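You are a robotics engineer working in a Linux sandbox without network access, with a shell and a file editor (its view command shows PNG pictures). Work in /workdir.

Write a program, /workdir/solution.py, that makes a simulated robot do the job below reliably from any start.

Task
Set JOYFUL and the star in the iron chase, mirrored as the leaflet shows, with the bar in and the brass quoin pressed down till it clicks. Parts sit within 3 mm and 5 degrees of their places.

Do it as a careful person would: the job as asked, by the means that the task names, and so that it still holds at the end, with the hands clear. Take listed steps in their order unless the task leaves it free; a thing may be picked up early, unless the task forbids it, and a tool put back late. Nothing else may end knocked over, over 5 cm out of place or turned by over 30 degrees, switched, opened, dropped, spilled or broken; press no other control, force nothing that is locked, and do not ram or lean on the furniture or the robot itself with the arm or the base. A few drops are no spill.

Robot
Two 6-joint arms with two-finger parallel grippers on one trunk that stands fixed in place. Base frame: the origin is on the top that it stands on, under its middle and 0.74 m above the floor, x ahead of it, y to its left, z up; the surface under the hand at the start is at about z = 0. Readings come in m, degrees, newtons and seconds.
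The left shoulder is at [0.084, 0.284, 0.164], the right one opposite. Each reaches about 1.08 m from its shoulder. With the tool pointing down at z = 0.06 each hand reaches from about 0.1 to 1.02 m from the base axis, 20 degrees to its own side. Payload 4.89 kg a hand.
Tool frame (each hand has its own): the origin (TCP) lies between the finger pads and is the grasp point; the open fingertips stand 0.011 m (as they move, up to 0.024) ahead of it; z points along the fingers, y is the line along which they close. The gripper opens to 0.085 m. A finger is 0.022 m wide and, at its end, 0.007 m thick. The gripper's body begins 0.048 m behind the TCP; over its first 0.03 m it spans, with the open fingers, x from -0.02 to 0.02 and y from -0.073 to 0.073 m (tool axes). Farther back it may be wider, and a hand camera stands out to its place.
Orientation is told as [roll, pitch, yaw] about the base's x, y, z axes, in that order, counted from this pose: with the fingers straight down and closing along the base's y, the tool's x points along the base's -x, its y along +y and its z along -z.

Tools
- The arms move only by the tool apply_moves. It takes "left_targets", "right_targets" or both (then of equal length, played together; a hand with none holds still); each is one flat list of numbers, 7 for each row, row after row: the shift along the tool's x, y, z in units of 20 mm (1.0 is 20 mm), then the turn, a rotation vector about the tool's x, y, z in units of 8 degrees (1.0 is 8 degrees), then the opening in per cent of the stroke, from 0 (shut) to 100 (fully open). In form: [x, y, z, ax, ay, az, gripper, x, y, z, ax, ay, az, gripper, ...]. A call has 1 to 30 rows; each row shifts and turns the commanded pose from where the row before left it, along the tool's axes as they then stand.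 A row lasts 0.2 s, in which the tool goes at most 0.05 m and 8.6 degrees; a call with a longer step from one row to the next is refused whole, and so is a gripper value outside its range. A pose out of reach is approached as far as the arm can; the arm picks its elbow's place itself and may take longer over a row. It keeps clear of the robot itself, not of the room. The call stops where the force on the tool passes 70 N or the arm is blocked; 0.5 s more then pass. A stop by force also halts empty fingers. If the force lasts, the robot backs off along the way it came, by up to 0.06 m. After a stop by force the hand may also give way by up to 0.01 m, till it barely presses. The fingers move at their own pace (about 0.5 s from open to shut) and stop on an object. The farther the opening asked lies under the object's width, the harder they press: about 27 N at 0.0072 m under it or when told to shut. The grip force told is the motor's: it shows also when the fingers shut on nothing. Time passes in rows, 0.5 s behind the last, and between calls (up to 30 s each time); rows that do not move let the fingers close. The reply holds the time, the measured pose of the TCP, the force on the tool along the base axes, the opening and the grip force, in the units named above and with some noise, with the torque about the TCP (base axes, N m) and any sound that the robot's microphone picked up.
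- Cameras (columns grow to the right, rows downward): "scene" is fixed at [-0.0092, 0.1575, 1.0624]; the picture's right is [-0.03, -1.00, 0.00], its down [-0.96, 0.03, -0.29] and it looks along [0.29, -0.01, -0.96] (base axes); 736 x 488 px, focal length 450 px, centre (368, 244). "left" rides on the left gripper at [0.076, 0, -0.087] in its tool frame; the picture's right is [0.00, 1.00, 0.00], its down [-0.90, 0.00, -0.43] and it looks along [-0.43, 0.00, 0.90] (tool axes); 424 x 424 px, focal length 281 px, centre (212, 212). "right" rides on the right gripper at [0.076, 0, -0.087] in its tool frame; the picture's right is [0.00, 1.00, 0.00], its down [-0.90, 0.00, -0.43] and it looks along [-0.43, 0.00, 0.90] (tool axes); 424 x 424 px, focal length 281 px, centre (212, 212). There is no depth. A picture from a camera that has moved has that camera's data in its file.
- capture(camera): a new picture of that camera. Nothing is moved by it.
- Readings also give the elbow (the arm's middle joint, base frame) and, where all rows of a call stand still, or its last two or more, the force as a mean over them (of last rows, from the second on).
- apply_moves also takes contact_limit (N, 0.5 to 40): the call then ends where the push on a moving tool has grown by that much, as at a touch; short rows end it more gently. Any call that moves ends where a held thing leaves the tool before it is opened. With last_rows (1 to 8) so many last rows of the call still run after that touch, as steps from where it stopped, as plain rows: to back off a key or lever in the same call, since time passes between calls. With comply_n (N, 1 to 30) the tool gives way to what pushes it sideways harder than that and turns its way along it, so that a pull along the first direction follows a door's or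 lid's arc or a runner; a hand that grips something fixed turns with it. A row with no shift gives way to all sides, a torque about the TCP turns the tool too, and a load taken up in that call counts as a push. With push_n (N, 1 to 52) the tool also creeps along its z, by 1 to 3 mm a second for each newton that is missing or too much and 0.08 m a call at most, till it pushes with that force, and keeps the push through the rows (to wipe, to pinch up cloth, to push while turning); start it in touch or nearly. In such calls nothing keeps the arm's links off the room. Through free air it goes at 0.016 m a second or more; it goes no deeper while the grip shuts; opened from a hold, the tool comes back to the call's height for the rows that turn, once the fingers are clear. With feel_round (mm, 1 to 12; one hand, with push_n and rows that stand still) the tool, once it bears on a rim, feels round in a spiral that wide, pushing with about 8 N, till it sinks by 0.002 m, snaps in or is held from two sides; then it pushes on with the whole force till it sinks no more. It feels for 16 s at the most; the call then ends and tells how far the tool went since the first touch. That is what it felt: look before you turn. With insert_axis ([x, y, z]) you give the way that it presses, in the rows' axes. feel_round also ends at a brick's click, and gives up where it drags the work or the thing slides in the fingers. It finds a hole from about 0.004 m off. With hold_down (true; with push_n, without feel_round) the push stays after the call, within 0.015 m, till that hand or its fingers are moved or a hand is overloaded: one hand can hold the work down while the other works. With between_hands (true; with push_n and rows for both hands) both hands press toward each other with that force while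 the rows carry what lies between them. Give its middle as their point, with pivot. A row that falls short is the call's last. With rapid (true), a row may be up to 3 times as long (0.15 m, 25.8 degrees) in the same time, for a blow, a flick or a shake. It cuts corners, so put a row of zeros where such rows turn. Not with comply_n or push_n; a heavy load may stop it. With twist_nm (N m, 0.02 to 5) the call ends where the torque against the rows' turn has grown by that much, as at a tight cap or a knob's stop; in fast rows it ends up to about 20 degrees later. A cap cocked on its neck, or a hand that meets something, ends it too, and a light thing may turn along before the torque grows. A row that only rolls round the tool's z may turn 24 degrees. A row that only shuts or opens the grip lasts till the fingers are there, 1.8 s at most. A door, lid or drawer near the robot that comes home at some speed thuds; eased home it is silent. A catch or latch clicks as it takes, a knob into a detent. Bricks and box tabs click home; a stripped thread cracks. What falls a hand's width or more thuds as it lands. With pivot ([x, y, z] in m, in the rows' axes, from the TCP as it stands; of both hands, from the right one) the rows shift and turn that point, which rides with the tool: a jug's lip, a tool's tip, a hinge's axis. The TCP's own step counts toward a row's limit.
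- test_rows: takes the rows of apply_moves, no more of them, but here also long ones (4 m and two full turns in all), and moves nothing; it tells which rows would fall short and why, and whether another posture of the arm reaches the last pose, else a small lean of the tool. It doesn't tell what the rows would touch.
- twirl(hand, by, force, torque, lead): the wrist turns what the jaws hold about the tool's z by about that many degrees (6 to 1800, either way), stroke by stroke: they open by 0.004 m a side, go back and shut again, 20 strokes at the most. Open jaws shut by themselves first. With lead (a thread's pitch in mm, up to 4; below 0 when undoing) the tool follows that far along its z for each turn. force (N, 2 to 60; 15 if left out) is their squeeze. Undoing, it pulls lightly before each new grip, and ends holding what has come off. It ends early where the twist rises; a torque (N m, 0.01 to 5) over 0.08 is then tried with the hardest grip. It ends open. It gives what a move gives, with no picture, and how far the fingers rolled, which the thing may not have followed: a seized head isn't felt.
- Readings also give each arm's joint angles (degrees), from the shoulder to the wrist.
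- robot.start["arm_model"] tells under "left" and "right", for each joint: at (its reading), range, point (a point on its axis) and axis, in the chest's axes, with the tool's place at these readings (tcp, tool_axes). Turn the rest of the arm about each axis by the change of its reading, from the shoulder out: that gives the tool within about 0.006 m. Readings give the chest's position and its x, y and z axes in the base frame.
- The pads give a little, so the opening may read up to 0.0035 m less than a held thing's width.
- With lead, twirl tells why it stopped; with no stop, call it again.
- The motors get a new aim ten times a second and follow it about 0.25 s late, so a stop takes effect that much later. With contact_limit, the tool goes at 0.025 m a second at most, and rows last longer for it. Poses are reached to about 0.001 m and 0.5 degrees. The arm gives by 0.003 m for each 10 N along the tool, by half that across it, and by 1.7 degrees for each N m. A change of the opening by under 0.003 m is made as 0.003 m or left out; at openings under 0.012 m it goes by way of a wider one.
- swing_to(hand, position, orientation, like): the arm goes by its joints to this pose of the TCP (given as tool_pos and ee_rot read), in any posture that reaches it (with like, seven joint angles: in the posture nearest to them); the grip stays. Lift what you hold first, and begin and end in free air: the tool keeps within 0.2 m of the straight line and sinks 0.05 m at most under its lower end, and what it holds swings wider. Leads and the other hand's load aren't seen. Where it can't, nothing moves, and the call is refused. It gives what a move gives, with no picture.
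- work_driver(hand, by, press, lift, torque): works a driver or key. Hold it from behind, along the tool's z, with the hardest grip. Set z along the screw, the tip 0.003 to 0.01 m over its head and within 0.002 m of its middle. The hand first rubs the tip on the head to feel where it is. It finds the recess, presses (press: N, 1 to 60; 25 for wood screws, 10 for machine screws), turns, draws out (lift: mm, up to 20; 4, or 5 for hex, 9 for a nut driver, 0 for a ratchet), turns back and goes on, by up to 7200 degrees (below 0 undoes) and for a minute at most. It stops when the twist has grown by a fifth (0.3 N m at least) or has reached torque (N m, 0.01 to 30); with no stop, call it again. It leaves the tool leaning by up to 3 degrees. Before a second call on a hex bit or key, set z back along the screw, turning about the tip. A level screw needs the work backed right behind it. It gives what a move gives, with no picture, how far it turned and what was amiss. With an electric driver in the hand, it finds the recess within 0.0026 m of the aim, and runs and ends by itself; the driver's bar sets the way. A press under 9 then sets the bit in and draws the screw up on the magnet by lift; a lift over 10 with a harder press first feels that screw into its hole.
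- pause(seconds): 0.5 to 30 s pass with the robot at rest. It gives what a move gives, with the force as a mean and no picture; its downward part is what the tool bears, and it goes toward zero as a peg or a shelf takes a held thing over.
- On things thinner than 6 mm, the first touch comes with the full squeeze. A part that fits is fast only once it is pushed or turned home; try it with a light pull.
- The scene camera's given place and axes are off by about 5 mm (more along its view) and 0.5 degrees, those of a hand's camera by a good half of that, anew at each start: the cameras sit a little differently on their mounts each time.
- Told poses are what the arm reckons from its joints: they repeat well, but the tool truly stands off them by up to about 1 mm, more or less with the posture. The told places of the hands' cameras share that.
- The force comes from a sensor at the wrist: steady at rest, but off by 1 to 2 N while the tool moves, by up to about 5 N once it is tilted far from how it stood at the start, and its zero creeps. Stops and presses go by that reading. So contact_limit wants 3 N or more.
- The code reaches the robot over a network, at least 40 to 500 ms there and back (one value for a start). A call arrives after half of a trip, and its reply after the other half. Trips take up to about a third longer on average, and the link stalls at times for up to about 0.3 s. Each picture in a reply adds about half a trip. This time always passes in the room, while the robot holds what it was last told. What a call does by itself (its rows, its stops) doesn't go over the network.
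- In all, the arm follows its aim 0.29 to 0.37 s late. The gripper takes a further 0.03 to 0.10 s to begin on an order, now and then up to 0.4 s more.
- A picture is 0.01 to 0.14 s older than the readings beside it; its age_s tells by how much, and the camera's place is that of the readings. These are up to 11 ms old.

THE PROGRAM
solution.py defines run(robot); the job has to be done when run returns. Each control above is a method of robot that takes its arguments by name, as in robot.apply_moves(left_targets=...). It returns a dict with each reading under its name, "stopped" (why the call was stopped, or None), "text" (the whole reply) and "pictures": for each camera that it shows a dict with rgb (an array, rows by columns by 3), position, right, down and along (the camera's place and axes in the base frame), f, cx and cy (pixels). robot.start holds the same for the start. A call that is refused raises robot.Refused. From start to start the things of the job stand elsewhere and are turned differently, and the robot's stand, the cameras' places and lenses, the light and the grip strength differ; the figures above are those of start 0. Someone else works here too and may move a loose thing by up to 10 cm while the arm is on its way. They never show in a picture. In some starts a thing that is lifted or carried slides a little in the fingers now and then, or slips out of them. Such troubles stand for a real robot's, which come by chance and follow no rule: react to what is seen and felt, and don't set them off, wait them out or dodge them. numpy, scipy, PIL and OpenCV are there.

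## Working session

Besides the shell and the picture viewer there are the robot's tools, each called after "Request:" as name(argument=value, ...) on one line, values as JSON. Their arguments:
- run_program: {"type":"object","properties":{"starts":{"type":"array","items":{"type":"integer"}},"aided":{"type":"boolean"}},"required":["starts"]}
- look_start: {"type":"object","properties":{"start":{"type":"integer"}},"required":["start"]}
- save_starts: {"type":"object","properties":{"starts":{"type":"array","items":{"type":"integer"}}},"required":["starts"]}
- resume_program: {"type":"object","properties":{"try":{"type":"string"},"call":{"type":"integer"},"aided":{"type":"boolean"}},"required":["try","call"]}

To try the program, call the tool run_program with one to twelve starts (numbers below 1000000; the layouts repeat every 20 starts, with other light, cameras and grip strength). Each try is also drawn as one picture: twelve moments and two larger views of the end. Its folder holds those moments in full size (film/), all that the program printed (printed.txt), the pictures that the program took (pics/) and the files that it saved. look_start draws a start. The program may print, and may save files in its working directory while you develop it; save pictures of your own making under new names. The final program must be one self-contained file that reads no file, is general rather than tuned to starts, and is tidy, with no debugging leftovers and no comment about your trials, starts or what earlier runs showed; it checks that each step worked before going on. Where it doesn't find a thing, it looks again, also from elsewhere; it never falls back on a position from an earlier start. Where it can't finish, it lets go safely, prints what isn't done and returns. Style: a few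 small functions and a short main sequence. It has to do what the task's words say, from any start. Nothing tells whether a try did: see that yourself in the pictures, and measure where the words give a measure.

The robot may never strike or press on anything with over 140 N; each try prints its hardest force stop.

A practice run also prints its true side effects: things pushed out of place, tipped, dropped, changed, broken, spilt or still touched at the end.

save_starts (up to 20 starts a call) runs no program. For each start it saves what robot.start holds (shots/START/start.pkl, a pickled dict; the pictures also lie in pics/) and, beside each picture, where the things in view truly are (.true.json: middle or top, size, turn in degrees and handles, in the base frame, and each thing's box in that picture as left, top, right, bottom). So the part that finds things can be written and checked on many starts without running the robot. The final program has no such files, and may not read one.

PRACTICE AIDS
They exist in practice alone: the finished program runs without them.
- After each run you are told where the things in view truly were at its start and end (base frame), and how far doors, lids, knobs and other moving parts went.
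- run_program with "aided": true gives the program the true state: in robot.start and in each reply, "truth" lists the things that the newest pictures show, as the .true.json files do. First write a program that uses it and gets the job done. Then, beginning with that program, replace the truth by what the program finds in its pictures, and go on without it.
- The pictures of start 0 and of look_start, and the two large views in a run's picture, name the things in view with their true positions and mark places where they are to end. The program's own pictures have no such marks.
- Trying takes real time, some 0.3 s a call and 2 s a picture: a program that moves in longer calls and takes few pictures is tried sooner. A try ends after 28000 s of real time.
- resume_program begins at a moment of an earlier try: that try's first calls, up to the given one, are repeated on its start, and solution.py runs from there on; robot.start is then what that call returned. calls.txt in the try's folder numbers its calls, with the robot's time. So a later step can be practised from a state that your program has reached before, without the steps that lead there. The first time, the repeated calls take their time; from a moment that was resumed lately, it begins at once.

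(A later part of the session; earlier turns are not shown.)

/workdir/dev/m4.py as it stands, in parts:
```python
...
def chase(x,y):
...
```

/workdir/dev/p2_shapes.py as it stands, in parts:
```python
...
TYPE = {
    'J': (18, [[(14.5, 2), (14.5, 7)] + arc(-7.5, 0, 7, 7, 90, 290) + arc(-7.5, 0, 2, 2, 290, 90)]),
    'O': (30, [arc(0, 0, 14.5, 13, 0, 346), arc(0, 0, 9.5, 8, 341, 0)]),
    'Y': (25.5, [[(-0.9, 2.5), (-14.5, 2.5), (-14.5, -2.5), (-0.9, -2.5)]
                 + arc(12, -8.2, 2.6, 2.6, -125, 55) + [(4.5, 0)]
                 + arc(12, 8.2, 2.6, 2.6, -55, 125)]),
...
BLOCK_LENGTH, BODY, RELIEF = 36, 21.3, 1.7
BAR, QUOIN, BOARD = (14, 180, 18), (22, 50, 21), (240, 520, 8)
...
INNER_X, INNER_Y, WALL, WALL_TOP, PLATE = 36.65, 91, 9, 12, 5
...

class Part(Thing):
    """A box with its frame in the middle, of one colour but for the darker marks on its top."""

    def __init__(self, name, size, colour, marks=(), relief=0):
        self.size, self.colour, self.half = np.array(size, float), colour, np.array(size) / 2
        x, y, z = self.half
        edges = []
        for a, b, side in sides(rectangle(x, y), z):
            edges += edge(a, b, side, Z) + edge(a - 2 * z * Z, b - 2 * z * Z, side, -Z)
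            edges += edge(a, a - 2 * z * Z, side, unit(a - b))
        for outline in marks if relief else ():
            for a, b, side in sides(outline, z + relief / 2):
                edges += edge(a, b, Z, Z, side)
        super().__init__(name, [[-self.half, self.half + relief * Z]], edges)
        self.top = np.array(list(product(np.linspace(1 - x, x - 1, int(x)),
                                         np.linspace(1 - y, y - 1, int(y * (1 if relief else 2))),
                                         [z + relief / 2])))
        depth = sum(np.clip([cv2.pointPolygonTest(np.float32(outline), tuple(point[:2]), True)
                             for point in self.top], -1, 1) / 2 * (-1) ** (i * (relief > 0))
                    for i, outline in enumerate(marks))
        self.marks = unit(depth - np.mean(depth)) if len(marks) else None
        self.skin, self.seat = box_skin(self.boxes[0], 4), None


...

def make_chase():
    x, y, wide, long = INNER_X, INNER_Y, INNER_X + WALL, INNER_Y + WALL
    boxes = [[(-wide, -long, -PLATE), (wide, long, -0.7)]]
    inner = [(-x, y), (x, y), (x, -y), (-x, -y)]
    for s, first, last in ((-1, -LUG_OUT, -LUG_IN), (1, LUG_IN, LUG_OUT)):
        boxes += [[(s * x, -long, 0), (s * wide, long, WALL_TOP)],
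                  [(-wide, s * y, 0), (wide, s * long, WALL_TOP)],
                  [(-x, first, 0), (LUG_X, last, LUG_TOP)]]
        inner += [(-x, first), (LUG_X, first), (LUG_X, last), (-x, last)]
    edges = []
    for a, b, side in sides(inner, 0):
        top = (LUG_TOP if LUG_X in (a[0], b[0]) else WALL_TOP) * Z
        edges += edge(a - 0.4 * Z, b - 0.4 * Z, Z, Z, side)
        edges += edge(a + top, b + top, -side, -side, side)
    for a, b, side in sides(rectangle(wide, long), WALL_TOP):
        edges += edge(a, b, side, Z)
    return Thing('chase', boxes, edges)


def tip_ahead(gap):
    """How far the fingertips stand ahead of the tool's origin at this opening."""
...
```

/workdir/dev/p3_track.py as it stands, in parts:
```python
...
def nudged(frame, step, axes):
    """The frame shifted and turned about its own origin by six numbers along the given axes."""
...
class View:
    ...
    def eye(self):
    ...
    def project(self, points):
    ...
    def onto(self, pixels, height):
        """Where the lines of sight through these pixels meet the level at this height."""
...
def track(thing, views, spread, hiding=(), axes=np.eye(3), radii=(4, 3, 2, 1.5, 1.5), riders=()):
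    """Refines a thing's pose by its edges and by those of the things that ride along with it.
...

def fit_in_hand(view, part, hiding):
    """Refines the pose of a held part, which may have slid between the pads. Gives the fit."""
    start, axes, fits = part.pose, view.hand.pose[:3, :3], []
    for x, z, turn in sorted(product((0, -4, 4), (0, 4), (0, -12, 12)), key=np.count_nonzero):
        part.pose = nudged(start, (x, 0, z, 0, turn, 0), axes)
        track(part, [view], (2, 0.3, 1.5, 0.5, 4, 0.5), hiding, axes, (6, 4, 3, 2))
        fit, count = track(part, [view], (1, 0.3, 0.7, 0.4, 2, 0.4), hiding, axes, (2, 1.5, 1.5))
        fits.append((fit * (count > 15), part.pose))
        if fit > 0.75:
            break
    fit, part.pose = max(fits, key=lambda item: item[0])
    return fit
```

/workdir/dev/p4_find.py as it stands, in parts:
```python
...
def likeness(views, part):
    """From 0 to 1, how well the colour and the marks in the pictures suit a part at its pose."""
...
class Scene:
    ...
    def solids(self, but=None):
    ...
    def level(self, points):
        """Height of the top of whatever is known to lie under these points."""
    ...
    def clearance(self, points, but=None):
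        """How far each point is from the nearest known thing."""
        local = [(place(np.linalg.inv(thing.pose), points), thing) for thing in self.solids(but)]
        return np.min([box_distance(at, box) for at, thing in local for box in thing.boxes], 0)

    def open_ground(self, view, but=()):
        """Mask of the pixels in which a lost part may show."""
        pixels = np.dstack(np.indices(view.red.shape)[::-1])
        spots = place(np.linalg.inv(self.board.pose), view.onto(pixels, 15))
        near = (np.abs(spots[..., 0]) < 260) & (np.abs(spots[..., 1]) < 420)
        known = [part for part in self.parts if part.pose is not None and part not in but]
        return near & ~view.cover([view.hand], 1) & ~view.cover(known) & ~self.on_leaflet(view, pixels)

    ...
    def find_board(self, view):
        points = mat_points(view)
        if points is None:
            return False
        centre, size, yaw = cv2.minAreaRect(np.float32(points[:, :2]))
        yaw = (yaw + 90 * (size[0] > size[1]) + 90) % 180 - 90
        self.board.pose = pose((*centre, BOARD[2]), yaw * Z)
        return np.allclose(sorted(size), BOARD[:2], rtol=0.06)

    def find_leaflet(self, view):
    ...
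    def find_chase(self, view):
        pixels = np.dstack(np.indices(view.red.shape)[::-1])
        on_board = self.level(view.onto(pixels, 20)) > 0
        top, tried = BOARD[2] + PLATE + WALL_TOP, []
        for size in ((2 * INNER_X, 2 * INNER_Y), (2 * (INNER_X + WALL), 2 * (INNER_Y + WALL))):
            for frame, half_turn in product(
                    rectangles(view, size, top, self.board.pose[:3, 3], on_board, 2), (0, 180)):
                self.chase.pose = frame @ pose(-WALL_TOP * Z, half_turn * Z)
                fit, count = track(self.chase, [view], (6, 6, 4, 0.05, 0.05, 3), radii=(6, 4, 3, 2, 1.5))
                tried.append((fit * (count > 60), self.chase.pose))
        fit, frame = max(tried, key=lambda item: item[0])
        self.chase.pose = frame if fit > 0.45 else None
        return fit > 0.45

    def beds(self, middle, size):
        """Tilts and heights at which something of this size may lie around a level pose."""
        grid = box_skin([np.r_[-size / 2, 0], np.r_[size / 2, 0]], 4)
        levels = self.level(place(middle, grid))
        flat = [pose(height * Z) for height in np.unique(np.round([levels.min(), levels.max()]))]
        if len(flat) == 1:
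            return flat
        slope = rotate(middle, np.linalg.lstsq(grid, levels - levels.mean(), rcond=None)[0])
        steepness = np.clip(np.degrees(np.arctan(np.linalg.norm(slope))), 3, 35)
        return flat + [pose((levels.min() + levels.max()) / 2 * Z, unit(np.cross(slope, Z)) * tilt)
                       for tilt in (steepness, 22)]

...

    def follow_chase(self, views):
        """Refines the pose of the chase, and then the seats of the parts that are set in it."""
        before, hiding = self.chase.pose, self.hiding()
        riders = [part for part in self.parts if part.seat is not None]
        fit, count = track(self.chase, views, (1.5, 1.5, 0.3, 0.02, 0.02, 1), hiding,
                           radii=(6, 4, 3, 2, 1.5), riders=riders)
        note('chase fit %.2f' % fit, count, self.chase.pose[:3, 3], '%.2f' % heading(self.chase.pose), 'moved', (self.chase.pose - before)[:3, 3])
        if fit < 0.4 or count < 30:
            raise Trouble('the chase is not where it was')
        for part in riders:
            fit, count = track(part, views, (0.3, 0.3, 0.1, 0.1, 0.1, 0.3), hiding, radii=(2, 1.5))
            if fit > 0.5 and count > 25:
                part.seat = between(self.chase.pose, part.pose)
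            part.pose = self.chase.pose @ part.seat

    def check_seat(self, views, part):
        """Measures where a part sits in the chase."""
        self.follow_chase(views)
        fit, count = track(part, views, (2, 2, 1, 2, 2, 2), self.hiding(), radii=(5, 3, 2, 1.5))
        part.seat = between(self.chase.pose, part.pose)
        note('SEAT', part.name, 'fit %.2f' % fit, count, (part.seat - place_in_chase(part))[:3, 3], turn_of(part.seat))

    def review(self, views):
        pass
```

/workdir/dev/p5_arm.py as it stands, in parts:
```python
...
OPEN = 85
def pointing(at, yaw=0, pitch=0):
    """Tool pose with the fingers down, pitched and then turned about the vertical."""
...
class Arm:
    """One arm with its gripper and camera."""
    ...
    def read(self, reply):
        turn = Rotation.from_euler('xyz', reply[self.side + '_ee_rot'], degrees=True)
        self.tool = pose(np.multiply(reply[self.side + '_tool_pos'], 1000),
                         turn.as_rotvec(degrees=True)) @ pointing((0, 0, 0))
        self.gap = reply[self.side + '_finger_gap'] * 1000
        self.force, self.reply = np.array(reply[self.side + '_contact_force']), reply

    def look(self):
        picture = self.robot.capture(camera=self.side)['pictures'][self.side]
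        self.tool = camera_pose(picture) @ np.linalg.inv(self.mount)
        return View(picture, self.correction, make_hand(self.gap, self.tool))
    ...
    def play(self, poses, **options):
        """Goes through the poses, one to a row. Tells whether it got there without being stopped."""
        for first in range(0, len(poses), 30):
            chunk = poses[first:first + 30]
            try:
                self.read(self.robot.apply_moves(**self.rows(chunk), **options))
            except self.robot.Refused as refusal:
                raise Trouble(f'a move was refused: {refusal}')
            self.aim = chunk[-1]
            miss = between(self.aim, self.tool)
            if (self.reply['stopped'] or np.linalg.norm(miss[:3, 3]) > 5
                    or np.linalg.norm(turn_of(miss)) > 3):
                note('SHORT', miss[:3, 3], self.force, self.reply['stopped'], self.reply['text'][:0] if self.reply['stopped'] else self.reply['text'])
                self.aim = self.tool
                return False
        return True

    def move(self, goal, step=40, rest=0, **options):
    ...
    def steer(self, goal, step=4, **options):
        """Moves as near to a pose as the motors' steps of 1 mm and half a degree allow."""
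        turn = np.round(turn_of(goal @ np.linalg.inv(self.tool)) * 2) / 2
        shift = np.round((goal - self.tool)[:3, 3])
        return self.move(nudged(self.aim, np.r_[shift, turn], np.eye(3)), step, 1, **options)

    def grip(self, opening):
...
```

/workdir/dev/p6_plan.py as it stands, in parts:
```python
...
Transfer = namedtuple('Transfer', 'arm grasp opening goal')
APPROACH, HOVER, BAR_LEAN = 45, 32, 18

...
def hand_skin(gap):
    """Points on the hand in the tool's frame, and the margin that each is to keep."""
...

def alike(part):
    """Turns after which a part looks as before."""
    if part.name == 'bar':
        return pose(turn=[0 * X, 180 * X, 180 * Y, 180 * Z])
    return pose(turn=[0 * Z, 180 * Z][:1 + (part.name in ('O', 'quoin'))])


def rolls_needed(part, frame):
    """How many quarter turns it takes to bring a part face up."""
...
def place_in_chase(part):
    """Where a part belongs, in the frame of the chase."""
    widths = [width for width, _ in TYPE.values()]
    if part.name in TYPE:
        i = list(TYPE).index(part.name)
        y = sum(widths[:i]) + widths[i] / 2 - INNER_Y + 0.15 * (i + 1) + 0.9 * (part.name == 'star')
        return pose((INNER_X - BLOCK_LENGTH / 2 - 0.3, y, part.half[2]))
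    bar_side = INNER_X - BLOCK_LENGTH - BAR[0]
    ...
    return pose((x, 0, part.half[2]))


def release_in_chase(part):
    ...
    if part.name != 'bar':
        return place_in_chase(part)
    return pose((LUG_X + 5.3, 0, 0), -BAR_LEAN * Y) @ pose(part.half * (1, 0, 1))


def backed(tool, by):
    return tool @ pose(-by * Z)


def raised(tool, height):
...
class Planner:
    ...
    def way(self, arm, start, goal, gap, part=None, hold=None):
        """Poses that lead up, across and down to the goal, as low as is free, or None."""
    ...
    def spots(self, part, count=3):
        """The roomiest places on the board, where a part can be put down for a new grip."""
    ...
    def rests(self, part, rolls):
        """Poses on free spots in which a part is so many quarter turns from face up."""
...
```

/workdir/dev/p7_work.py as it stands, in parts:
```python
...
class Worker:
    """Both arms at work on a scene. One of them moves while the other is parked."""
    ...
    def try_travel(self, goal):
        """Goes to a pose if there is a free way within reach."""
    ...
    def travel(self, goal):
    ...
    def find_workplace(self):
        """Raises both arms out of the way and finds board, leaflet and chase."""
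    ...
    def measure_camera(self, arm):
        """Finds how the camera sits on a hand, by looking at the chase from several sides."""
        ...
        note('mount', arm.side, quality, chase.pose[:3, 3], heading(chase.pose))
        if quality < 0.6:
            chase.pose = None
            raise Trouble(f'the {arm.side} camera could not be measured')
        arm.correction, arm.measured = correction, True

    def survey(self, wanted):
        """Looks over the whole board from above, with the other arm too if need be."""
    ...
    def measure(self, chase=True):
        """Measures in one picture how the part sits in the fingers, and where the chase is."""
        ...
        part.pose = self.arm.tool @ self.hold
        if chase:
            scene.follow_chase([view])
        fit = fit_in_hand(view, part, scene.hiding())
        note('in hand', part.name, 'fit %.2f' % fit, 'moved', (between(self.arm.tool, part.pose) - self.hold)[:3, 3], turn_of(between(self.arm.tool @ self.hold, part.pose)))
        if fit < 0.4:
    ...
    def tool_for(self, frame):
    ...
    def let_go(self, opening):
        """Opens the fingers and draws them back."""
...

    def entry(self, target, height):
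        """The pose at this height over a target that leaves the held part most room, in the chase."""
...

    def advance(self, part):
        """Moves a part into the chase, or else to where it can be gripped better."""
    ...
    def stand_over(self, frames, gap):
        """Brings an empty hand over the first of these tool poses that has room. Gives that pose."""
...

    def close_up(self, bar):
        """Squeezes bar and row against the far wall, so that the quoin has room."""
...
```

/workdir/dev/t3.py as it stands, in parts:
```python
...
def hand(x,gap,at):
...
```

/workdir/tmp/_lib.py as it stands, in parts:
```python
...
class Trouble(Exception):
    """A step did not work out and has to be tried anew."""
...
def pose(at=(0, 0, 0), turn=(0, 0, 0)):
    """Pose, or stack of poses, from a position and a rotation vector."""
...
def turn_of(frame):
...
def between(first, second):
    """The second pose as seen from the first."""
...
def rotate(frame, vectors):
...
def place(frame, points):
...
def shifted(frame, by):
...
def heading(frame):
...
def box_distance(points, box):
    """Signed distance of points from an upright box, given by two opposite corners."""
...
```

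View /workdir/runs/013_start1/film.png

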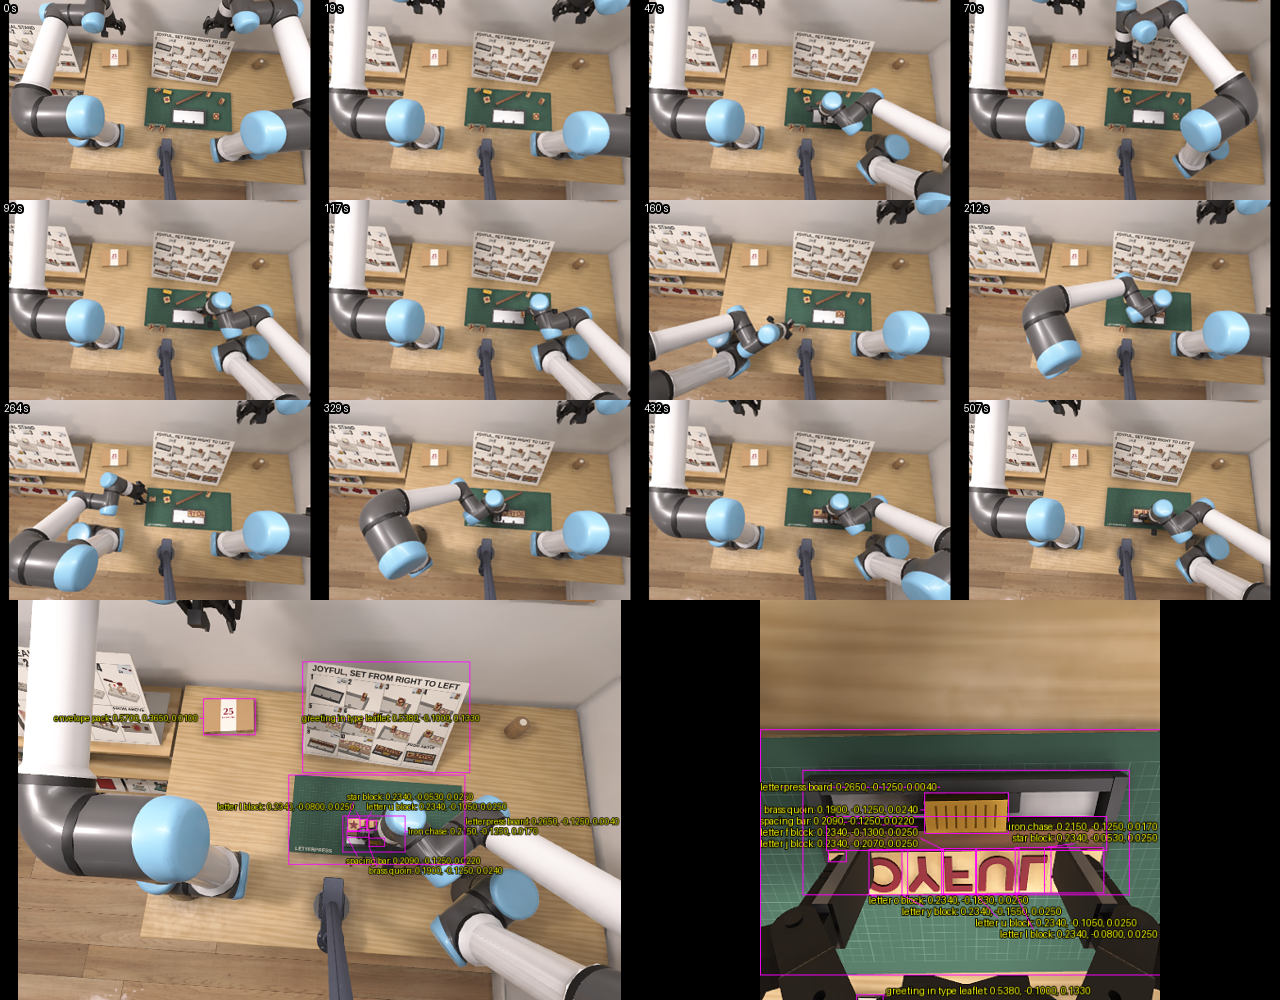

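```bash
cd /workdir && export OMP_NUM_THREADS=1
python - <<'E'
s=open('dev/p5_arm.py').read()
s=s.replace('''        turn = np.round(turn_of(goal @ np.linalg.inv(self.tool)) * 2) / 2
        shift = np.round((goal - self.tool)[:3, 3])
        return self.move(nudged(self.aim, np.r_[shift, turn], np.eye(3)), step, 1, **options)
''','''        turn, shift = turn_of(goal @ np.linalg.inv(self.tool)), (goal - self.tool)[:3, 3]
        change = np.r_[np.round(shift), np.round(2 * turn) / 2 * (np.abs(turn) > 0.6)]
        return self.move(nudged(self.aim, change, np.eye(3)), step, 1, **options)
''')
s=s.replace("self.reply['stopped'], self.reply['text'][:0] if self.reply['stopped'] else self.reply['text'])","self.reply['stopped'] or [l for l in self.reply['text'].split('\\n') if not l.startswith(('left', 'right', 'chest', 'time'))])")
open('dev/p5_arm.py','w').write(s)

s=open('dev/p3_track.py').read()
a=s.index("def fit_in_hand")
s=s[:a]+'''def fit_in_hand(view, part, hiding):
    """Refines the pose of a held part, which may have slid between the pads. Gives the fit."""
    start, axes = part.pose, view.hand.pose[:3, :3]
    fit, count = track(part, [view], (1, 0.05, 0.1, 0.02, 0.1, 0.05), hiding, axes)
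    fits = [(fit * (count > 15) + 0.06, part.pose)]
    for x, z, turn in sorted(product((0, -4, 4), (0, 4), (0, -12, 12)), key=np.count_nonzero):
        part.pose = nudged(start, (x, 0, z, 0, turn, 0), axes)
        fit, count = track(part, [view], (2, 0.05, 1, 0.02, 3, 0.05), hiding, axes, (6, 4, 3, 2, 1.5))
        fits.append((fit * (count > 15), part.pose))
        if max(fit for fit, _ in fits) > 0.65:
            break
    note('   fits', np.array([f for f, _ in fits]), 'free', between(view.hand.pose, fits[1][1])[:3, 3] - between(view.hand.pose, start)[:3, 3])
    fit, part.pose = max(fits, key=lambda item: item[0])
    return fit
'''
open('dev/p3_track.py','w').write(s)

s=open('dev/p2_shapes.py').read()
a=s.index("def make_chase")
p=open('dev/p6_plan.py').read()
i=p.index("def alike");j=p.index("def backed")
moved=p[i:j];p=p[:i]+p[j:]
p=p.replace("APPROACH, HOVER, BAR_LEAN = 45, 32, 18","APPROACH, HOVER = 45, 32")
moved=moved.replace("-BAR_LEAN * Y","-18 * Y").replace("0.15 * (i + 1) + 0.9 * (part.name == 'star')","0.1 * (i + 1) + 0.5 * (part.name == 'star')")
moved+='''def in_place(part, seat):
    """Whether a part at this pose in the chase counts as set."""
    offsets = between(place_in_chase(part), seat @ alike(part))
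    return (np.linalg.norm(offsets[0, :3, 3]) < 2.8
            and np.linalg.norm(turn_of(offsets), axis=1).min() < 4)


'''
open('dev/p6_plan.py','w').write(p)
s=s[:a]+moved+s[a:]
open('dev/p2_shapes.py','w').write(s)

s=open('dev/p4_find.py').read()
s=s.replace('''        self.board.pose = pose((*centre, BOARD[2]), yaw * Z)
        return np.allclose(sorted(size), BOARD[:2], rtol=0.06)
''','''        whole = np.allclose(sorted(size), BOARD[:2], rtol=0.06)
        if whole:
            self.board.pose = pose((*centre, BOARD[2]), yaw * Z)
        return whole
''')
a=s.index("    def follow_chase")
s=s[:a]+'''    def follow_chase(self, views):
        """Refines the pose of the chase, and then the seats of the parts that are set in it."""
        before, hiding = self.chase.pose, self.hiding()
        riders = [part for part in self.parts if part.seat is not None]
        fit, count = track(self.chase, views, (1.5, 1.5, 0.01, 0.01, 0.01, 1), hiding,
                           radii=(6, 4, 3, 2, 1.5), riders=riders)
        note('chase fit %.2f' % fit, count, self.chase.pose[:3, 3], '%.2f' % heading(self.chase.pose), 'moved', (self.chase.pose - before)[:3, 3])
        found = fit > 0.35 and count > 30
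        for part in riders if found else ():
            fit, count = track(part, views, (0.2, 0.2, 0.01, 0.01, 0.01, 0.2), hiding, radii=(2, 1.5))
            if fit > 0.5 and count > 25:
                part.seat = between(self.chase.pose, part.pose)
            part.pose = self.chase.pose @ part.seat
        return found

    def check_seat(self, views, part):
        """Tells whether a part lies flat in its place in the chase, and notes just where."""
        turn = min(alike(part), key=lambda turn: np.linalg.norm(
            turn_of(between(self.chase.pose @ turn, part.pose))))
        part.seat, part.pose = None, self.chase.pose @ place_in_chase(part) @ turn
        hiding, start = self.hiding(), part.pose
        fit, count = track(part, views, (2, 2, 0.01, 0.01, 0.01, 2), hiding, radii=(5, 3, 2, 1.5))
        seat = between(self.chase.pose, part.pose)
        score = fit * likeness(views, part)
        free_fit, _ = track(part, views, (2, 2, 2, 4, 4, 2), hiding)
        free = between(self.chase.pose, part.pose)
        note('SEAT', part.name, 'fit %.2f score %.2f' % (fit, score), count, (seat - place_in_chase(part))[:3, 3], turn_of(seat @ turn), 'free %.2f' % free_fit, (free - place_in_chase(part))[:3, 3], turn_of(free @ turn))
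        good = score > 0.4 and count > 15 and fit > free_fit - 0.25 and in_place(part, seat)
        part.seat, part.pose = (seat, self.chase.pose @ seat) if good else (None, None)
        return good

    def review(self, views):
        """Finds board and chase again, and forgets the parts that are no longer set in it."""
        self.find_board(views[0])
        before = self.chase.pose
        if not self.follow_chase(views):
            for part in self.parts:
                part.pose = None
            if not self.find_chase(views[0]):
                self.chase.pose = before
            for part in self.parts:
                part.pose = None if part.seat is None else self.chase.pose @ part.seat
        for part in self.parts:
            if part.seat is not None and likeness(views, part) < 0.5:
                part.seat = part.pose = None
'''
s=s.replace('''                fit, count = track(self.chase, [view], (6, 6, 4, 0.05, 0.05, 3), radii=(6, 4, 3, 2, 1.5))
                tried.append((fit * (count > 60), self.chase.pose))
        fit, frame = max(tried, key=lambda item: item[0])
        self.chase.pose = frame if fit > 0.45 else None
''','''                fit, count = track(self.chase, [view], (6, 6, 4, 0.01, 0.01, 3), radii=(6, 4, 3, 2, 1.5))
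                tried.append((fit * (count > 60), self.chase.pose))
        fit, frame = max(tried, key=lambda item: item[0])
        self.chase.pose = self.on_board(frame, view) if fit > 0.45 else None
''')
s=s.replace('''    def beds(''','''    def on_board(self, frame, view):
        """The pose of the chase, slid along the line of sight to where it stands on the board."""
        return pose(view.onto(view.project(frame[:3, 3]), BOARD[2] + PLATE), heading(frame) * Z)

    def beds(''')
s=s.replace("        on_board = self.level(view.onto(pixels, 20)) > 0\n","        spots = place(np.linalg.inv(self.board.pose), view.onto(pixels, 20))\n        allowed = (np.abs(spots[..., :2]) < np.add(BOARD[:2], 100) / 2).all(-1)\n").replace("self.board.pose[:3, 3], on_board, 2)","self.board.pose[:3, 3], allowed, 2)")
open('dev/p4_find.py','w').write(s)

s=open('dev/p7_work.py').read()
s=s.replace('''        arm.correction, arm.measured = correction, True
''','''        arm.correction, arm.measured = correction, True
        chase.pose[2, 3] = BOARD[2] + PLATE
''')
s=s.replace('''        if quality < 0.6:
            chase.pose = None
''','''        if quality < 0.6:
            self.scene.chase.pose = None
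''')
s=s.replace('''        if chase:
            scene.follow_chase([view])
''','''        if chase and not scene.follow_chase([view]):
            raise Trouble('the chase is not where it was')
''')
s=s.replace("(between(self.arm.tool, part.pose) - self.hold)[:3, 3], turn_of(between(self.arm.tool @ self.hold, part.pose)))","(between(self.arm.tool, part.pose) - self.hold)[:3, 3], turn_of(between(self.arm.tool, part.pose) @ np.linalg.inv(self.hold)))")
a=s.index("    def entry(");b=s.index("    def advance")
s=s[:a]+'''    def entry(self, target, height, wanted, beside=0):
        """The pose at a height over a target in the chase that leaves the held part most room.

        Room beyond the wanted counts no more; that to other parts counts as larger by `beside`.
        """
        part, scene = self.held, self.scene
        fingers = place(np.linalg.inv(self.hold), hand_skin(round(self.arm.gap))[0])
        points = place(shifted(target, height * Z), np.r_[part.skin, fingers])
        points = place(scene.chase.pose, points[points[:, 2] < BODY + 4])
        others = [other for other in scene.parts if other.seat is not None]

        def badness(shift):
            at = points + rotate(scene.chase.pose, shift)
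            room = np.minimum(distance_to([scene.chase], at), distance_to(others, at) + beside)
            return np.log(np.mean(np.exp(-3 * np.minimum(room, wanted)))) + 0.02 * shift @ shift

        best = np.zeros(3)
        for step in (1.5, 0.5, 0.15):
            best = min(best + step * np.array(list(product(range(-2, 3), range(-2, 3), [0]))), key=badness)
        return shifted(target, best + height * Z)

    def in_chase(self):
        """Pose of the held part in the frame of the chase."""
        return between(self.scene.chase.pose, self.arm.tool @ self.hold)

    def steer_part(self, frame, step=2, **options):
        """Brings the held part to a pose in the chase. Tells whether nothing was in its way."""
        before = self.arm.force[2]
        free = self.arm.steer(self.tool_for(self.scene.chase.pose @ frame), step, **options)
        now = self.in_chase()
        note('  steer', frame[:3, 3], 'err', (now - frame)[:3, 3], turn_of(between(frame, now)), 'F', self.arm.force)
        return free and self.arm.force[2] - before < 4

    def align(self, frame, within):
        """Brings the foot of the held part over a pose, by tilting where a whole mm is too much."""
        self.steer_part(frame)
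        foot = -self.held.half[2] * Z
        for _ in range(5):
            miss = place(self.in_chase(), foot) - place(frame, foot)
            if (np.abs(miss[:2]) <= within).all():
                break
            miss = rotate(self.scene.chase.pose, miss * (np.abs(miss) > (*within, 99)))
            whole = np.round(miss) * (np.abs(miss) > 0.6)
            tilt = np.cross(Z, np.sign(miss) * (np.abs(miss) > 0.2)) / 2 * (not whole.any())
            self.arm.move(nudged(self.arm.aim, np.r_[-whole, tilt], np.eye(3)), rest=1)
            note('  align', place(self.in_chase(), foot) - place(frame, foot), whole, tilt, 'F', self.arm.force)

    def sink(self, height, step=1.5):
        """Lowers the held part straight down to a height in the chase, unless it meets something."""
        before, drop = self.arm.force[2], self.in_chase()[2, 3] - height
        self.arm.move(shifted(self.arm.aim, -drop * Z), step, 1, contact_limit=6)
        note('  sink', '%.1f' % height, self.in_chase()[:3, 3], 'F', self.arm.force)
        return self.in_chase()[2, 3] < height + 1.5 and self.arm.force[2] - before < 6

    def enter(self, target, aside):
        """Lowers the held part, by sight, first beside the other parts and then within the walls."""
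        name, floor = self.held.name, target[2, 3]
        self.measure()
        self.align(shifted(self.entry(target, 14, 3.5), (HOVER - 5 - 14) * Z), (1, 1))
        if not self.sink(floor + 16, 2):
            return False
        self.measure()
        low = shifted(self.entry(target, 4, 2, beside=name != 'bar'), aside * Y)
        within = {'quoin': (0.6, 0.3), 'bar': (0.7, 0.45)}.get(name, (0.7, 0.7))
        self.align(shifted(low, 10 * Z), within)
        return self.sink(floor + 6, 1) and self.sink(floor + 3)

    def insert(self, target):
        """Takes the held part to its place in the chase and lets it go there."""
        part, arm = self.held, self.arm
        self.travel(self.tool_for(self.scene.chase.pose @ shifted(target, HOVER * Z)))
        for aside in (0, 0.6, -0.6, 1.2, -1.2):
            if self.enter(target, aside):
                break
            arm.move(shifted(arm.aim, (target[2, 3] + HOVER - self.in_chase()[2, 3]) * Z), 4, 2)
        else:
            raise Trouble(f'{part.name} does not go into its place')
        if part.name in TYPE:
            self.steer_part(shifted(target, 2.5 * Z), 1)
        self.sink(target[2, 3] - 0.5, 0.8)
        self.let_go(arm.gap + (6 if part.name == 'bar' else 10))
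        if part.name == 'bar':
            self.close_up()
        views = [self.arm.look()]
        if not (self.scene.follow_chase(views) and self.scene.check_seat(views, part)):
            raise Trouble(f'{part.name} does not sit in its place')

'''+s[b:]
a=s.index("    def close_up")
s=s[:a]+'''    def close_up(self):
        """Squeezes bar and row against the far wall, so that the quoin has room."""
        near, far = INNER_X - BLOCK_LENGTH - BAR[0], INNER_X + WALL
        frame = self.stand_over([pointing(((near + far) / 2, y, 9.5 + tip_ahead(82)), yaw)
                                 for y in (0, 10, -10) for yaw in (90, -90)], 82)
        arm, scene = self.arm, self.scene
        if not scene.follow_chase([arm.look()]):
            raise Trouble('the chase is not where it was')
        arm.steer(backed(scene.chase.pose @ frame, 18))
        if not arm.steer(scene.chase.pose @ frame, 2, contact_limit=6):
            raise Trouble('the fingers do not get down beside the bar')
        for opening in (72, 65, far - near - 4):
            arm.grip(opening)
        note('squeeze', arm.gap, arm.force, arm.reply[arm.side + '_grip_force'])
        squeezed = arm.gap
        arm.grip(72)
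        arm.move(backed(arm.aim, APPROACH), 6, 2)
        if squeezed > far - near + 2.5:
            raise Trouble('the bar does not close up to the row')

    def press(self, quoin):
        """Presses on the quoin with shut fingers. Tells whether it clicked."""
        top = place_in_chase(quoin)[:3, 3] + (0, 0, quoin.half[2] + tip_ahead(0))
        frame = self.stand_over([pointing(top + 5 * Z, yaw) for yaw in (0, 180, 90, -90)], 0)
        arm, tool, clicked = self.arm, self.scene.chase.pose @ frame, False
        arm.steer(tool, 3, contact_limit=6)
        for force in (20, 35, 50):
            if not clicked and arm.tool[2, 3] < tool[2, 3] + 2:
                arm.play([arm.aim] * 8, push_n=force)
                clicked = arm.clicked
                note('press', force, arm.tool[2, 3] - tip_ahead(0), arm.force, clicked, arm.reply['stopped'], [l for l in arm.reply['text'].split('\\n') if not l.startswith(('left', 'right', 'chest', 'time'))])
        arm.aim = arm.tool
        arm.move(backed(arm.aim, APPROACH), 6)
        return clicked

    def recover(self):
        """Gets the hand empty and clear after a trouble, and forgets where the loose parts lie."""
        arm, part = self.arm, self.held
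        arm.play([arm.aim])
        if part and arm.gap > 8:
            self.put_aside(part)
        self.held = self.hold = None
        arm.move(raised(arm.aim, 120), 10)
        for part in self.scene.parts:
            part.pose = None if part.seat is None else part.pose

    def put_aside(self, part):
        """Puts the held part on a free spot, or where that fails on what is under it."""
        arm, rolls = self.arm, rolls_needed(part, self.arm.tool @ self.hold)
        arm.move(raised(arm.aim, 90), 8)
        goals = sorted(self.planner.rests(part, rolls), key=lambda goal: np.linalg.norm(
            turn_of(between(arm.tool @ self.hold, goal))))
        for goal in goals[:9]:
            tool = self.tool_for(goal)
            if self.planner.room(arm, tool, [arm.gap], part) > 0 and self.try_travel(shifted(tool, HOVER * Z)):
                break
        arm.move(shifted(arm.aim, -(arm.tool @ self.hold)[2, 3] * Z), 1.5, contact_limit=6)
        self.let_go(arm.gap + 10)

    def next_step(self):
        """Does what is due next. Tells whether the job is done."""
        scene = self.scene
        loose = [part for part in scene.parts if part.seat is None]
        unmeasured = [arm for arm in self.arms if not arm.measured]
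        if scene.chase.pose is None:
            self.find_workplace()
        elif unmeasured:
            self.measure_camera(unmeasured[-1])
        elif not loose:
            return self.press(scene.parts[-1])
        elif loose[0].pose is None:
            self.survey(loose[0])
        else:
            self.advance(loose[0])
        return False
'''
open('dev/p7_work.py','w').write(s)

s=open('dev/p4_find.py').read()
a=s.index("        local = [(place(np.linalg.inv(thing.pose), points), thing)");b=s.index("    def open_ground")
s=s[:a]+"        return distance_to(self.solids(but), points)\n\n"+s[b:]
open('dev/p4_find.py','w').write(s)
s=open('dev/p2_shapes.py').read()
s=s.replace('''class Part(Thing):''','''def distance_to(things, points):
    """How far each point is from the nearest of the things."""
    nearest = np.full(len(points), np.inf)
    for thing in things:
        local = place(np.linalg.inv(thing.pose), points)
        for box in thing.boxes:
            nearest = np.minimum(nearest, box_distance(local, box))
    return nearest


class Part(Thing):''')
open('dev/p2_shapes.py','w').write(s)
s=open('dev/p5_arm.py').read()
s=s.replace('''        self.force, self.reply = np.array(reply[self.side + '_contact_force']), reply
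''','''        self.force, self.reply = np.array(reply[self.side + '_contact_force']), reply
        heard = [line for line in reply['text'].splitlines() if line.startswith('heard')]
        self.clicked = any(word in line for line in heard for word in ('snap', 'click'))
        if heard: note('HEARD', heard)
''')
open('dev/p5_arm.py','w').write(s)
E
cat > dev/x_run.py <<'E'


def note(*args):
    import time
    with open('log.txt', 'a') as f, np.printoptions(precision=2, suppress=True, linewidth=250):
        print('%4.0f' % (time.time() - T0), *args, file=f)


def run(robot):
    import time, pickle, traceback
    global T0
    T0 = time.time()
    worker, record, look = Worker(robot), [], Arm.look

    def spy(arm):
        view = look(arm)
        s = worker.scene
        record.append(dict(rgb=view.rgb.astype('u1'), told=view.told, f=view.focal, corr=arm.correction, tool=arm.tool, gap=arm.gap, side=arm.side,
                           held=worker.held and worker.held.name, hold=worker.hold, tag=traceback.extract_stack()[-2].name,
                           poses={t.name: t.pose for t in [s.board, s.leaflet, s.chase, *s.parts]}, seats={p.name: p.seat for p in s.parts}))
        note('LOOK', len(record) - 1, record[-1]['tag'])
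        return view
    Arm.look = spy
    troubles = 0
    try:
        for _ in range(60):
            try:
                if worker.next_step():
                    print('done')
                    break
            except Trouble as trouble:
                note('TROUBLE', trouble)
                print(trouble)
                troubles += 1
                worker.recover()
                if troubles > 5:
                    break
        worker.arm.grip(OPEN)
        worker.try_travel(worker.arm.parking)
    finally:
        pickle.dump(record, open('record.pkl', 'wb'))
E
bash dev/build.sh dev/x_run.py
cat > dev/lg.sh <<'E'
#!/bin/bash
# lg.sh pattern [grep regex]
for d in /workdir/runs/$1; do echo "== $(basename $d)"; grep -E "${2:-.}" $d/log.txt | sed 's/stopped in row [0-9]* ([a-z ]*): /STOP /; s/the force on the tool changed.*//; s/  */ /g; s/\[ /[/g; s/ \]/]/g' | cut -c1-${W:-190}; done
E
chmod +x dev/lg.sh
```

```text
1479 solution.py
```

Request:
run_program(starts=[0,2,3,4])

```text
start 0: the program ran to its end; ended at 149 s after 165 calls; force stops 0; side effects: none; picture: runs/014_start0/film.png
truly, at the start (base frame, m): letter j block middle [0.296, 0.043, 0.02], turned 55.0 degrees; letter o block middle [0.399, -0.26, 0.016], turned -177.0 degrees; letter y block middle [0.138, 0.179, 0.018], turned -121.0 degrees; letter f block middle [0.249, -0.22, 0.02], turned -99.0 degrees; letter u block middle [0.265, 0.2, 0.02], turned -113.0 degrees; letter l block middle [0.364, 0.115, 0.02], turned -70.0 degrees; star block middle [0.28, 0.115, 0.02], turned -60.0 degrees; spacing bar middle [0.353, -0.025, 0.017], turned -90.0 degrees; brass quoin middle [0.319, -0.088, 0.019], turned 83.0 degrees; greeting in type leaflet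 middle [0.54, 0.027, 0.133], turned -94.0 degrees; envelope pack middle [0.57, 0.465, 0.01], turned -83.0 degrees; letterpress board middle [0.265, -0.025, 0.004], turned -90.0 degrees
truly, at the end (base frame, m): letter j block middle [0.296, 0.043, 0.02], turned 55.0 degrees; letter o block middle [0.399, -0.26, 0.016], turned -177.0 degrees; letter y block middle [0.138, 0.179, 0.018], turned -121.0 degrees; letter f block middle [0.249, -0.22, 0.02], turned -99.0 degrees; letter u block middle [0.265, 0.2, 0.02], turned -113.0 degrees; letter l block middle [0.364, 0.115, 0.02], turned -70.0 degrees; star block middle [0.28, 0.115, 0.02], turned -60.0 degrees; spacing bar middle [0.353, -0.025, 0.017], turned -90.0 degrees; brass quoin middle [0.319, -0.088, 0.019], turned 83.0 degrees; jute twine middle [0.58, -0.455, 0.037], turned 90.0 degrees; greeting in type leaflet middle [0.54, 0.027, 0.133], turned -94.0 degrees
board, leaflet and chase are not all to be seen
board, leaflet and chase are not all to be seen
board, leaflet and chase are not all to be seen
board, leaflet and chase are not all to be seen
board, leaflet and chase are not all to be seen
board, leaflet and chase are not all to be seen

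start 2: the program ran to its end; ended at 166 s after 165 calls; force stops 0; side effects: none; picture: runs/014_start2/film.png
truly, at the start (base frame, m): letter j block middle [0.431, -0.001, 0.02], turned 72.0 degrees; letter o block middle [0.184, -0.226, 0.017], turned -90.0 degrees; letter y block middle [0.222, 0.14, 0.02], turned -101.0 degrees; letter f block middle [0.325, -0.24, 0.02], turned -10.0 degrees; letter u block middle [0.403, 0.246, 0.017], turned 31.0 degrees; letter l block middle [0.382, -0.236, 0.02], turned 68.0 degrees; star block middle [0.42, -0.151, 0.02], turned -56.0 degrees; spacing bar middle [0.363, -0.014, 0.017], turned -104.0 degrees; brass quoin middle [0.313, -0.189, 0.019], turned 174.0 degrees; greeting in type leaflet middle [0.606, 0.02, 0.133], turned -88.0 degrees; jute twine middle [0.63, -0.455, 0.037], turned 90.0 degrees; envelope pack middle [0.62, 0.465, 0.01], turned -83.0 degrees
truly, at the end (base frame, m): letter j block middle [0.431, -0.001, 0.02], turned 72.0 degrees; letter o block middle [0.184, -0.226, 0.017], turned -90.0 degrees; letter y block middle [0.222, 0.14, 0.02], turned -101.0 degrees; letter f block middle [0.325, -0.24, 0.02], turned -10.0 degrees; letter u block middle [0.403, 0.246, 0.017], turned 31.0 degrees; letter l block middle [0.382, -0.236, 0.02], turned 68.0 degrees; star block middle [0.42, -0.151, 0.02], turned -56.0 degrees; spacing bar middle [0.363, -0.014, 0.017], turned -104.0 degrees; brass quoin middle [0.313, -0.189, 0.019], turned 174.0 degrees
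board, leaflet and chase are not all to be seen
board, leaflet and chase are not all to be seen
board, leaflet and chase are not all to be seen
board, leaflet and chase are not all to be seen
board, leaflet and chase are not all to be seen
board, leaflet and chase are not all to be seen

start 3: the program ran to its end; ended at 543 s after 296 calls; force stops 0; side effects: none; picture: runs/014_start3/film.png
truly, at the start (base frame, m): letter j block middle [0.274, 0.106, 0.02], turned 106.0 degrees; letter o block middle [0.201, 0.064, 0.02], turned -163.0 degrees; letter y block middle [0.352, 0.183, 0.02], turned 31.0 degrees; letter f block middle [0.266, -0.243, 0.02], turned -121.0 degrees; letter u block middle [0.295, 0.182, 0.02], turned 47.0 degrees; letter l block middle [0.362, -0.2, 0.02], turned -128.0 degrees; star block middle [0.371, 0.078, 0.02], turned -180.0 degrees; spacing bar middle [0.394, -0.059, 0.014], turned 97.0 degrees; brass quoin middle [0.301, -0.075, 0.019], turned -90.0 degrees; greeting in type leaflet middle [0.548, -0.009, 0.133], turned -90.0 degrees; envelope pack middle [0.57, 0.415, 0.01], turned -83.0 degrees; letterpress board middle [0.265, -0.075, 0.004], turned -90.0 degrees; iron chase middle [0.215, -0.075, 0.017], turned -90.0 degrees
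truly, at the end (base frame, m): letter j block middle [0.234, -0.157, 0.025], turned -90.0 degrees; letter o block middle [0.234, -0.132, 0.025], turned 90.0 degrees; letter y block middle [0.234, -0.104, 0.025], turned -90.0 degrees; letter f block middle [0.234, -0.08, 0.025], turned -90.0 degrees; letter u block middle [0.234, -0.055, 0.025], turned -90.0 degrees; letter l block middle [0.234, -0.03, 0.025], turned -90.0 degrees; star block middle [0.234, -0.002, 0.025], turned -90.0 degrees; spacing bar middle [0.395, -0.059, 0.014], turned 96.0 degrees; brass quoin middle [0.301, -0.075, 0.019], turned -90.0 degrees
the right arm was stopped on its way
there is no way to grip bar
there is no way to grip bar
there is no way to grip bar
there is no way to grip bar
there is no way to grip bar

start 4: the program ran to its end; ended at 159 s after 165 calls; force stops 0; side effects: none; picture: runs/014_start4/film.png
truly, at the start (base frame, m): letter j block middle [0.426, -0.014, 0.02], turned 169.0 degrees; letter y block middle [0.335, 0.078, 0.02], turned 175.0 degrees; letter f block middle [0.344, -0.229, 0.02], turned -74.0 degrees; letter l block middle [0.377, -0.3, 0.02], turned -10.0 degrees; star block middle [0.305, -0.005, 0.02], turned 67.0 degrees; spacing bar middle [0.403, -0.175, 0.017], turned -90.0 degrees; brass quoin middle [0.357, -0.104, 0.019], turned -62.0 degrees; greeting in type leaflet middle [0.583, -0.164, 0.133], turned -89.0 degrees; envelope pack middle [0.62, 0.315, 0.01], turned -83.0 degrees; jute twine middle [0.63, -0.605, 0.037], turned 90.0 degrees
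truly, at the end (base frame, m): letter j block middle [0.426, -0.014, 0.02], turned 169.0 degrees; letter o block middle [0.209, -0.01, 0.02], turned -29.0 degrees; letter y block middle [0.335, 0.078, 0.02], turned 175.0 degrees; letter f block middle [0.344, -0.229, 0.02], turned -74.0 degrees; letter u block middle [0.246, 0.067, 0.02], turned 2.0 degrees; letter l block middle [0.377, -0.3, 0.02], turned -10.0 degrees; star block middle [0.305, -0.005, 0.02], turned 67.0 degrees; spacing bar middle [0.403, -0.175, 0.017], turned -90.0 degrees; brass quoin middle [0.357, -0.104, 0.019], turned -62.0 degrees; greeting in type leaflet middle [0.583, -0.164, 0.133], turned -89.0 degrees; envelope pack middle [0.62, 0.315, 0.01], turned -83.0 degrees
board, leaflet and chase are not all to be seen
board, leaflet and chase are not all to be seen
board, leaflet and chase are not all to be seen
board, leaflet and chase are not all to be seen
board, leaflet and chase are not all to be seen
board, leaflet and chase are not all to be seen
```

```bash
cd /workdir && ls && ls dev runs && wc -l dev/p*.py
```

```text
__pycache__
dev
pics
runs
shots
solution.py
start0
tmp
dev:
build.sh
dl.py
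g1.py
g2.py
lg.sh
lib0.py
m1.py
m2.py
m3.py
m4.py
m5.py
meas.py
mont.py
p1_geometry.py
p2_shapes.py
p3_track.py
p4_find.py
p5_arm.py
p6_plan.py
p7_work.py
t1.py
t2.py
t3.py
t4.py
t5.py
t6.py
t7.py
x_collect.py
x_exp.py
x_run.py

runs:
002_start1
003_start7
004_start16
004_start5
005_start5
006_start5
007_start7
008_start10
008_start11
008_start6
009_start20
009_start21
009_start22
009_start23
009_start28
009_start30
009_start31
009_start33
009_start34
009_start38
010_start1
011_start1
012_start1
013_start1
014_start0
014_start2
014_start3
014_start4
   88 dev/p1_geometry.py
  187 dev/p2_shapes.py
  201 dev/p3_track.py
  338 dev/p4_find.py
  126 dev/p5_arm.py
  123 dev/p6_plan.py
  375 dev/p7_work.py
 1438 total
```

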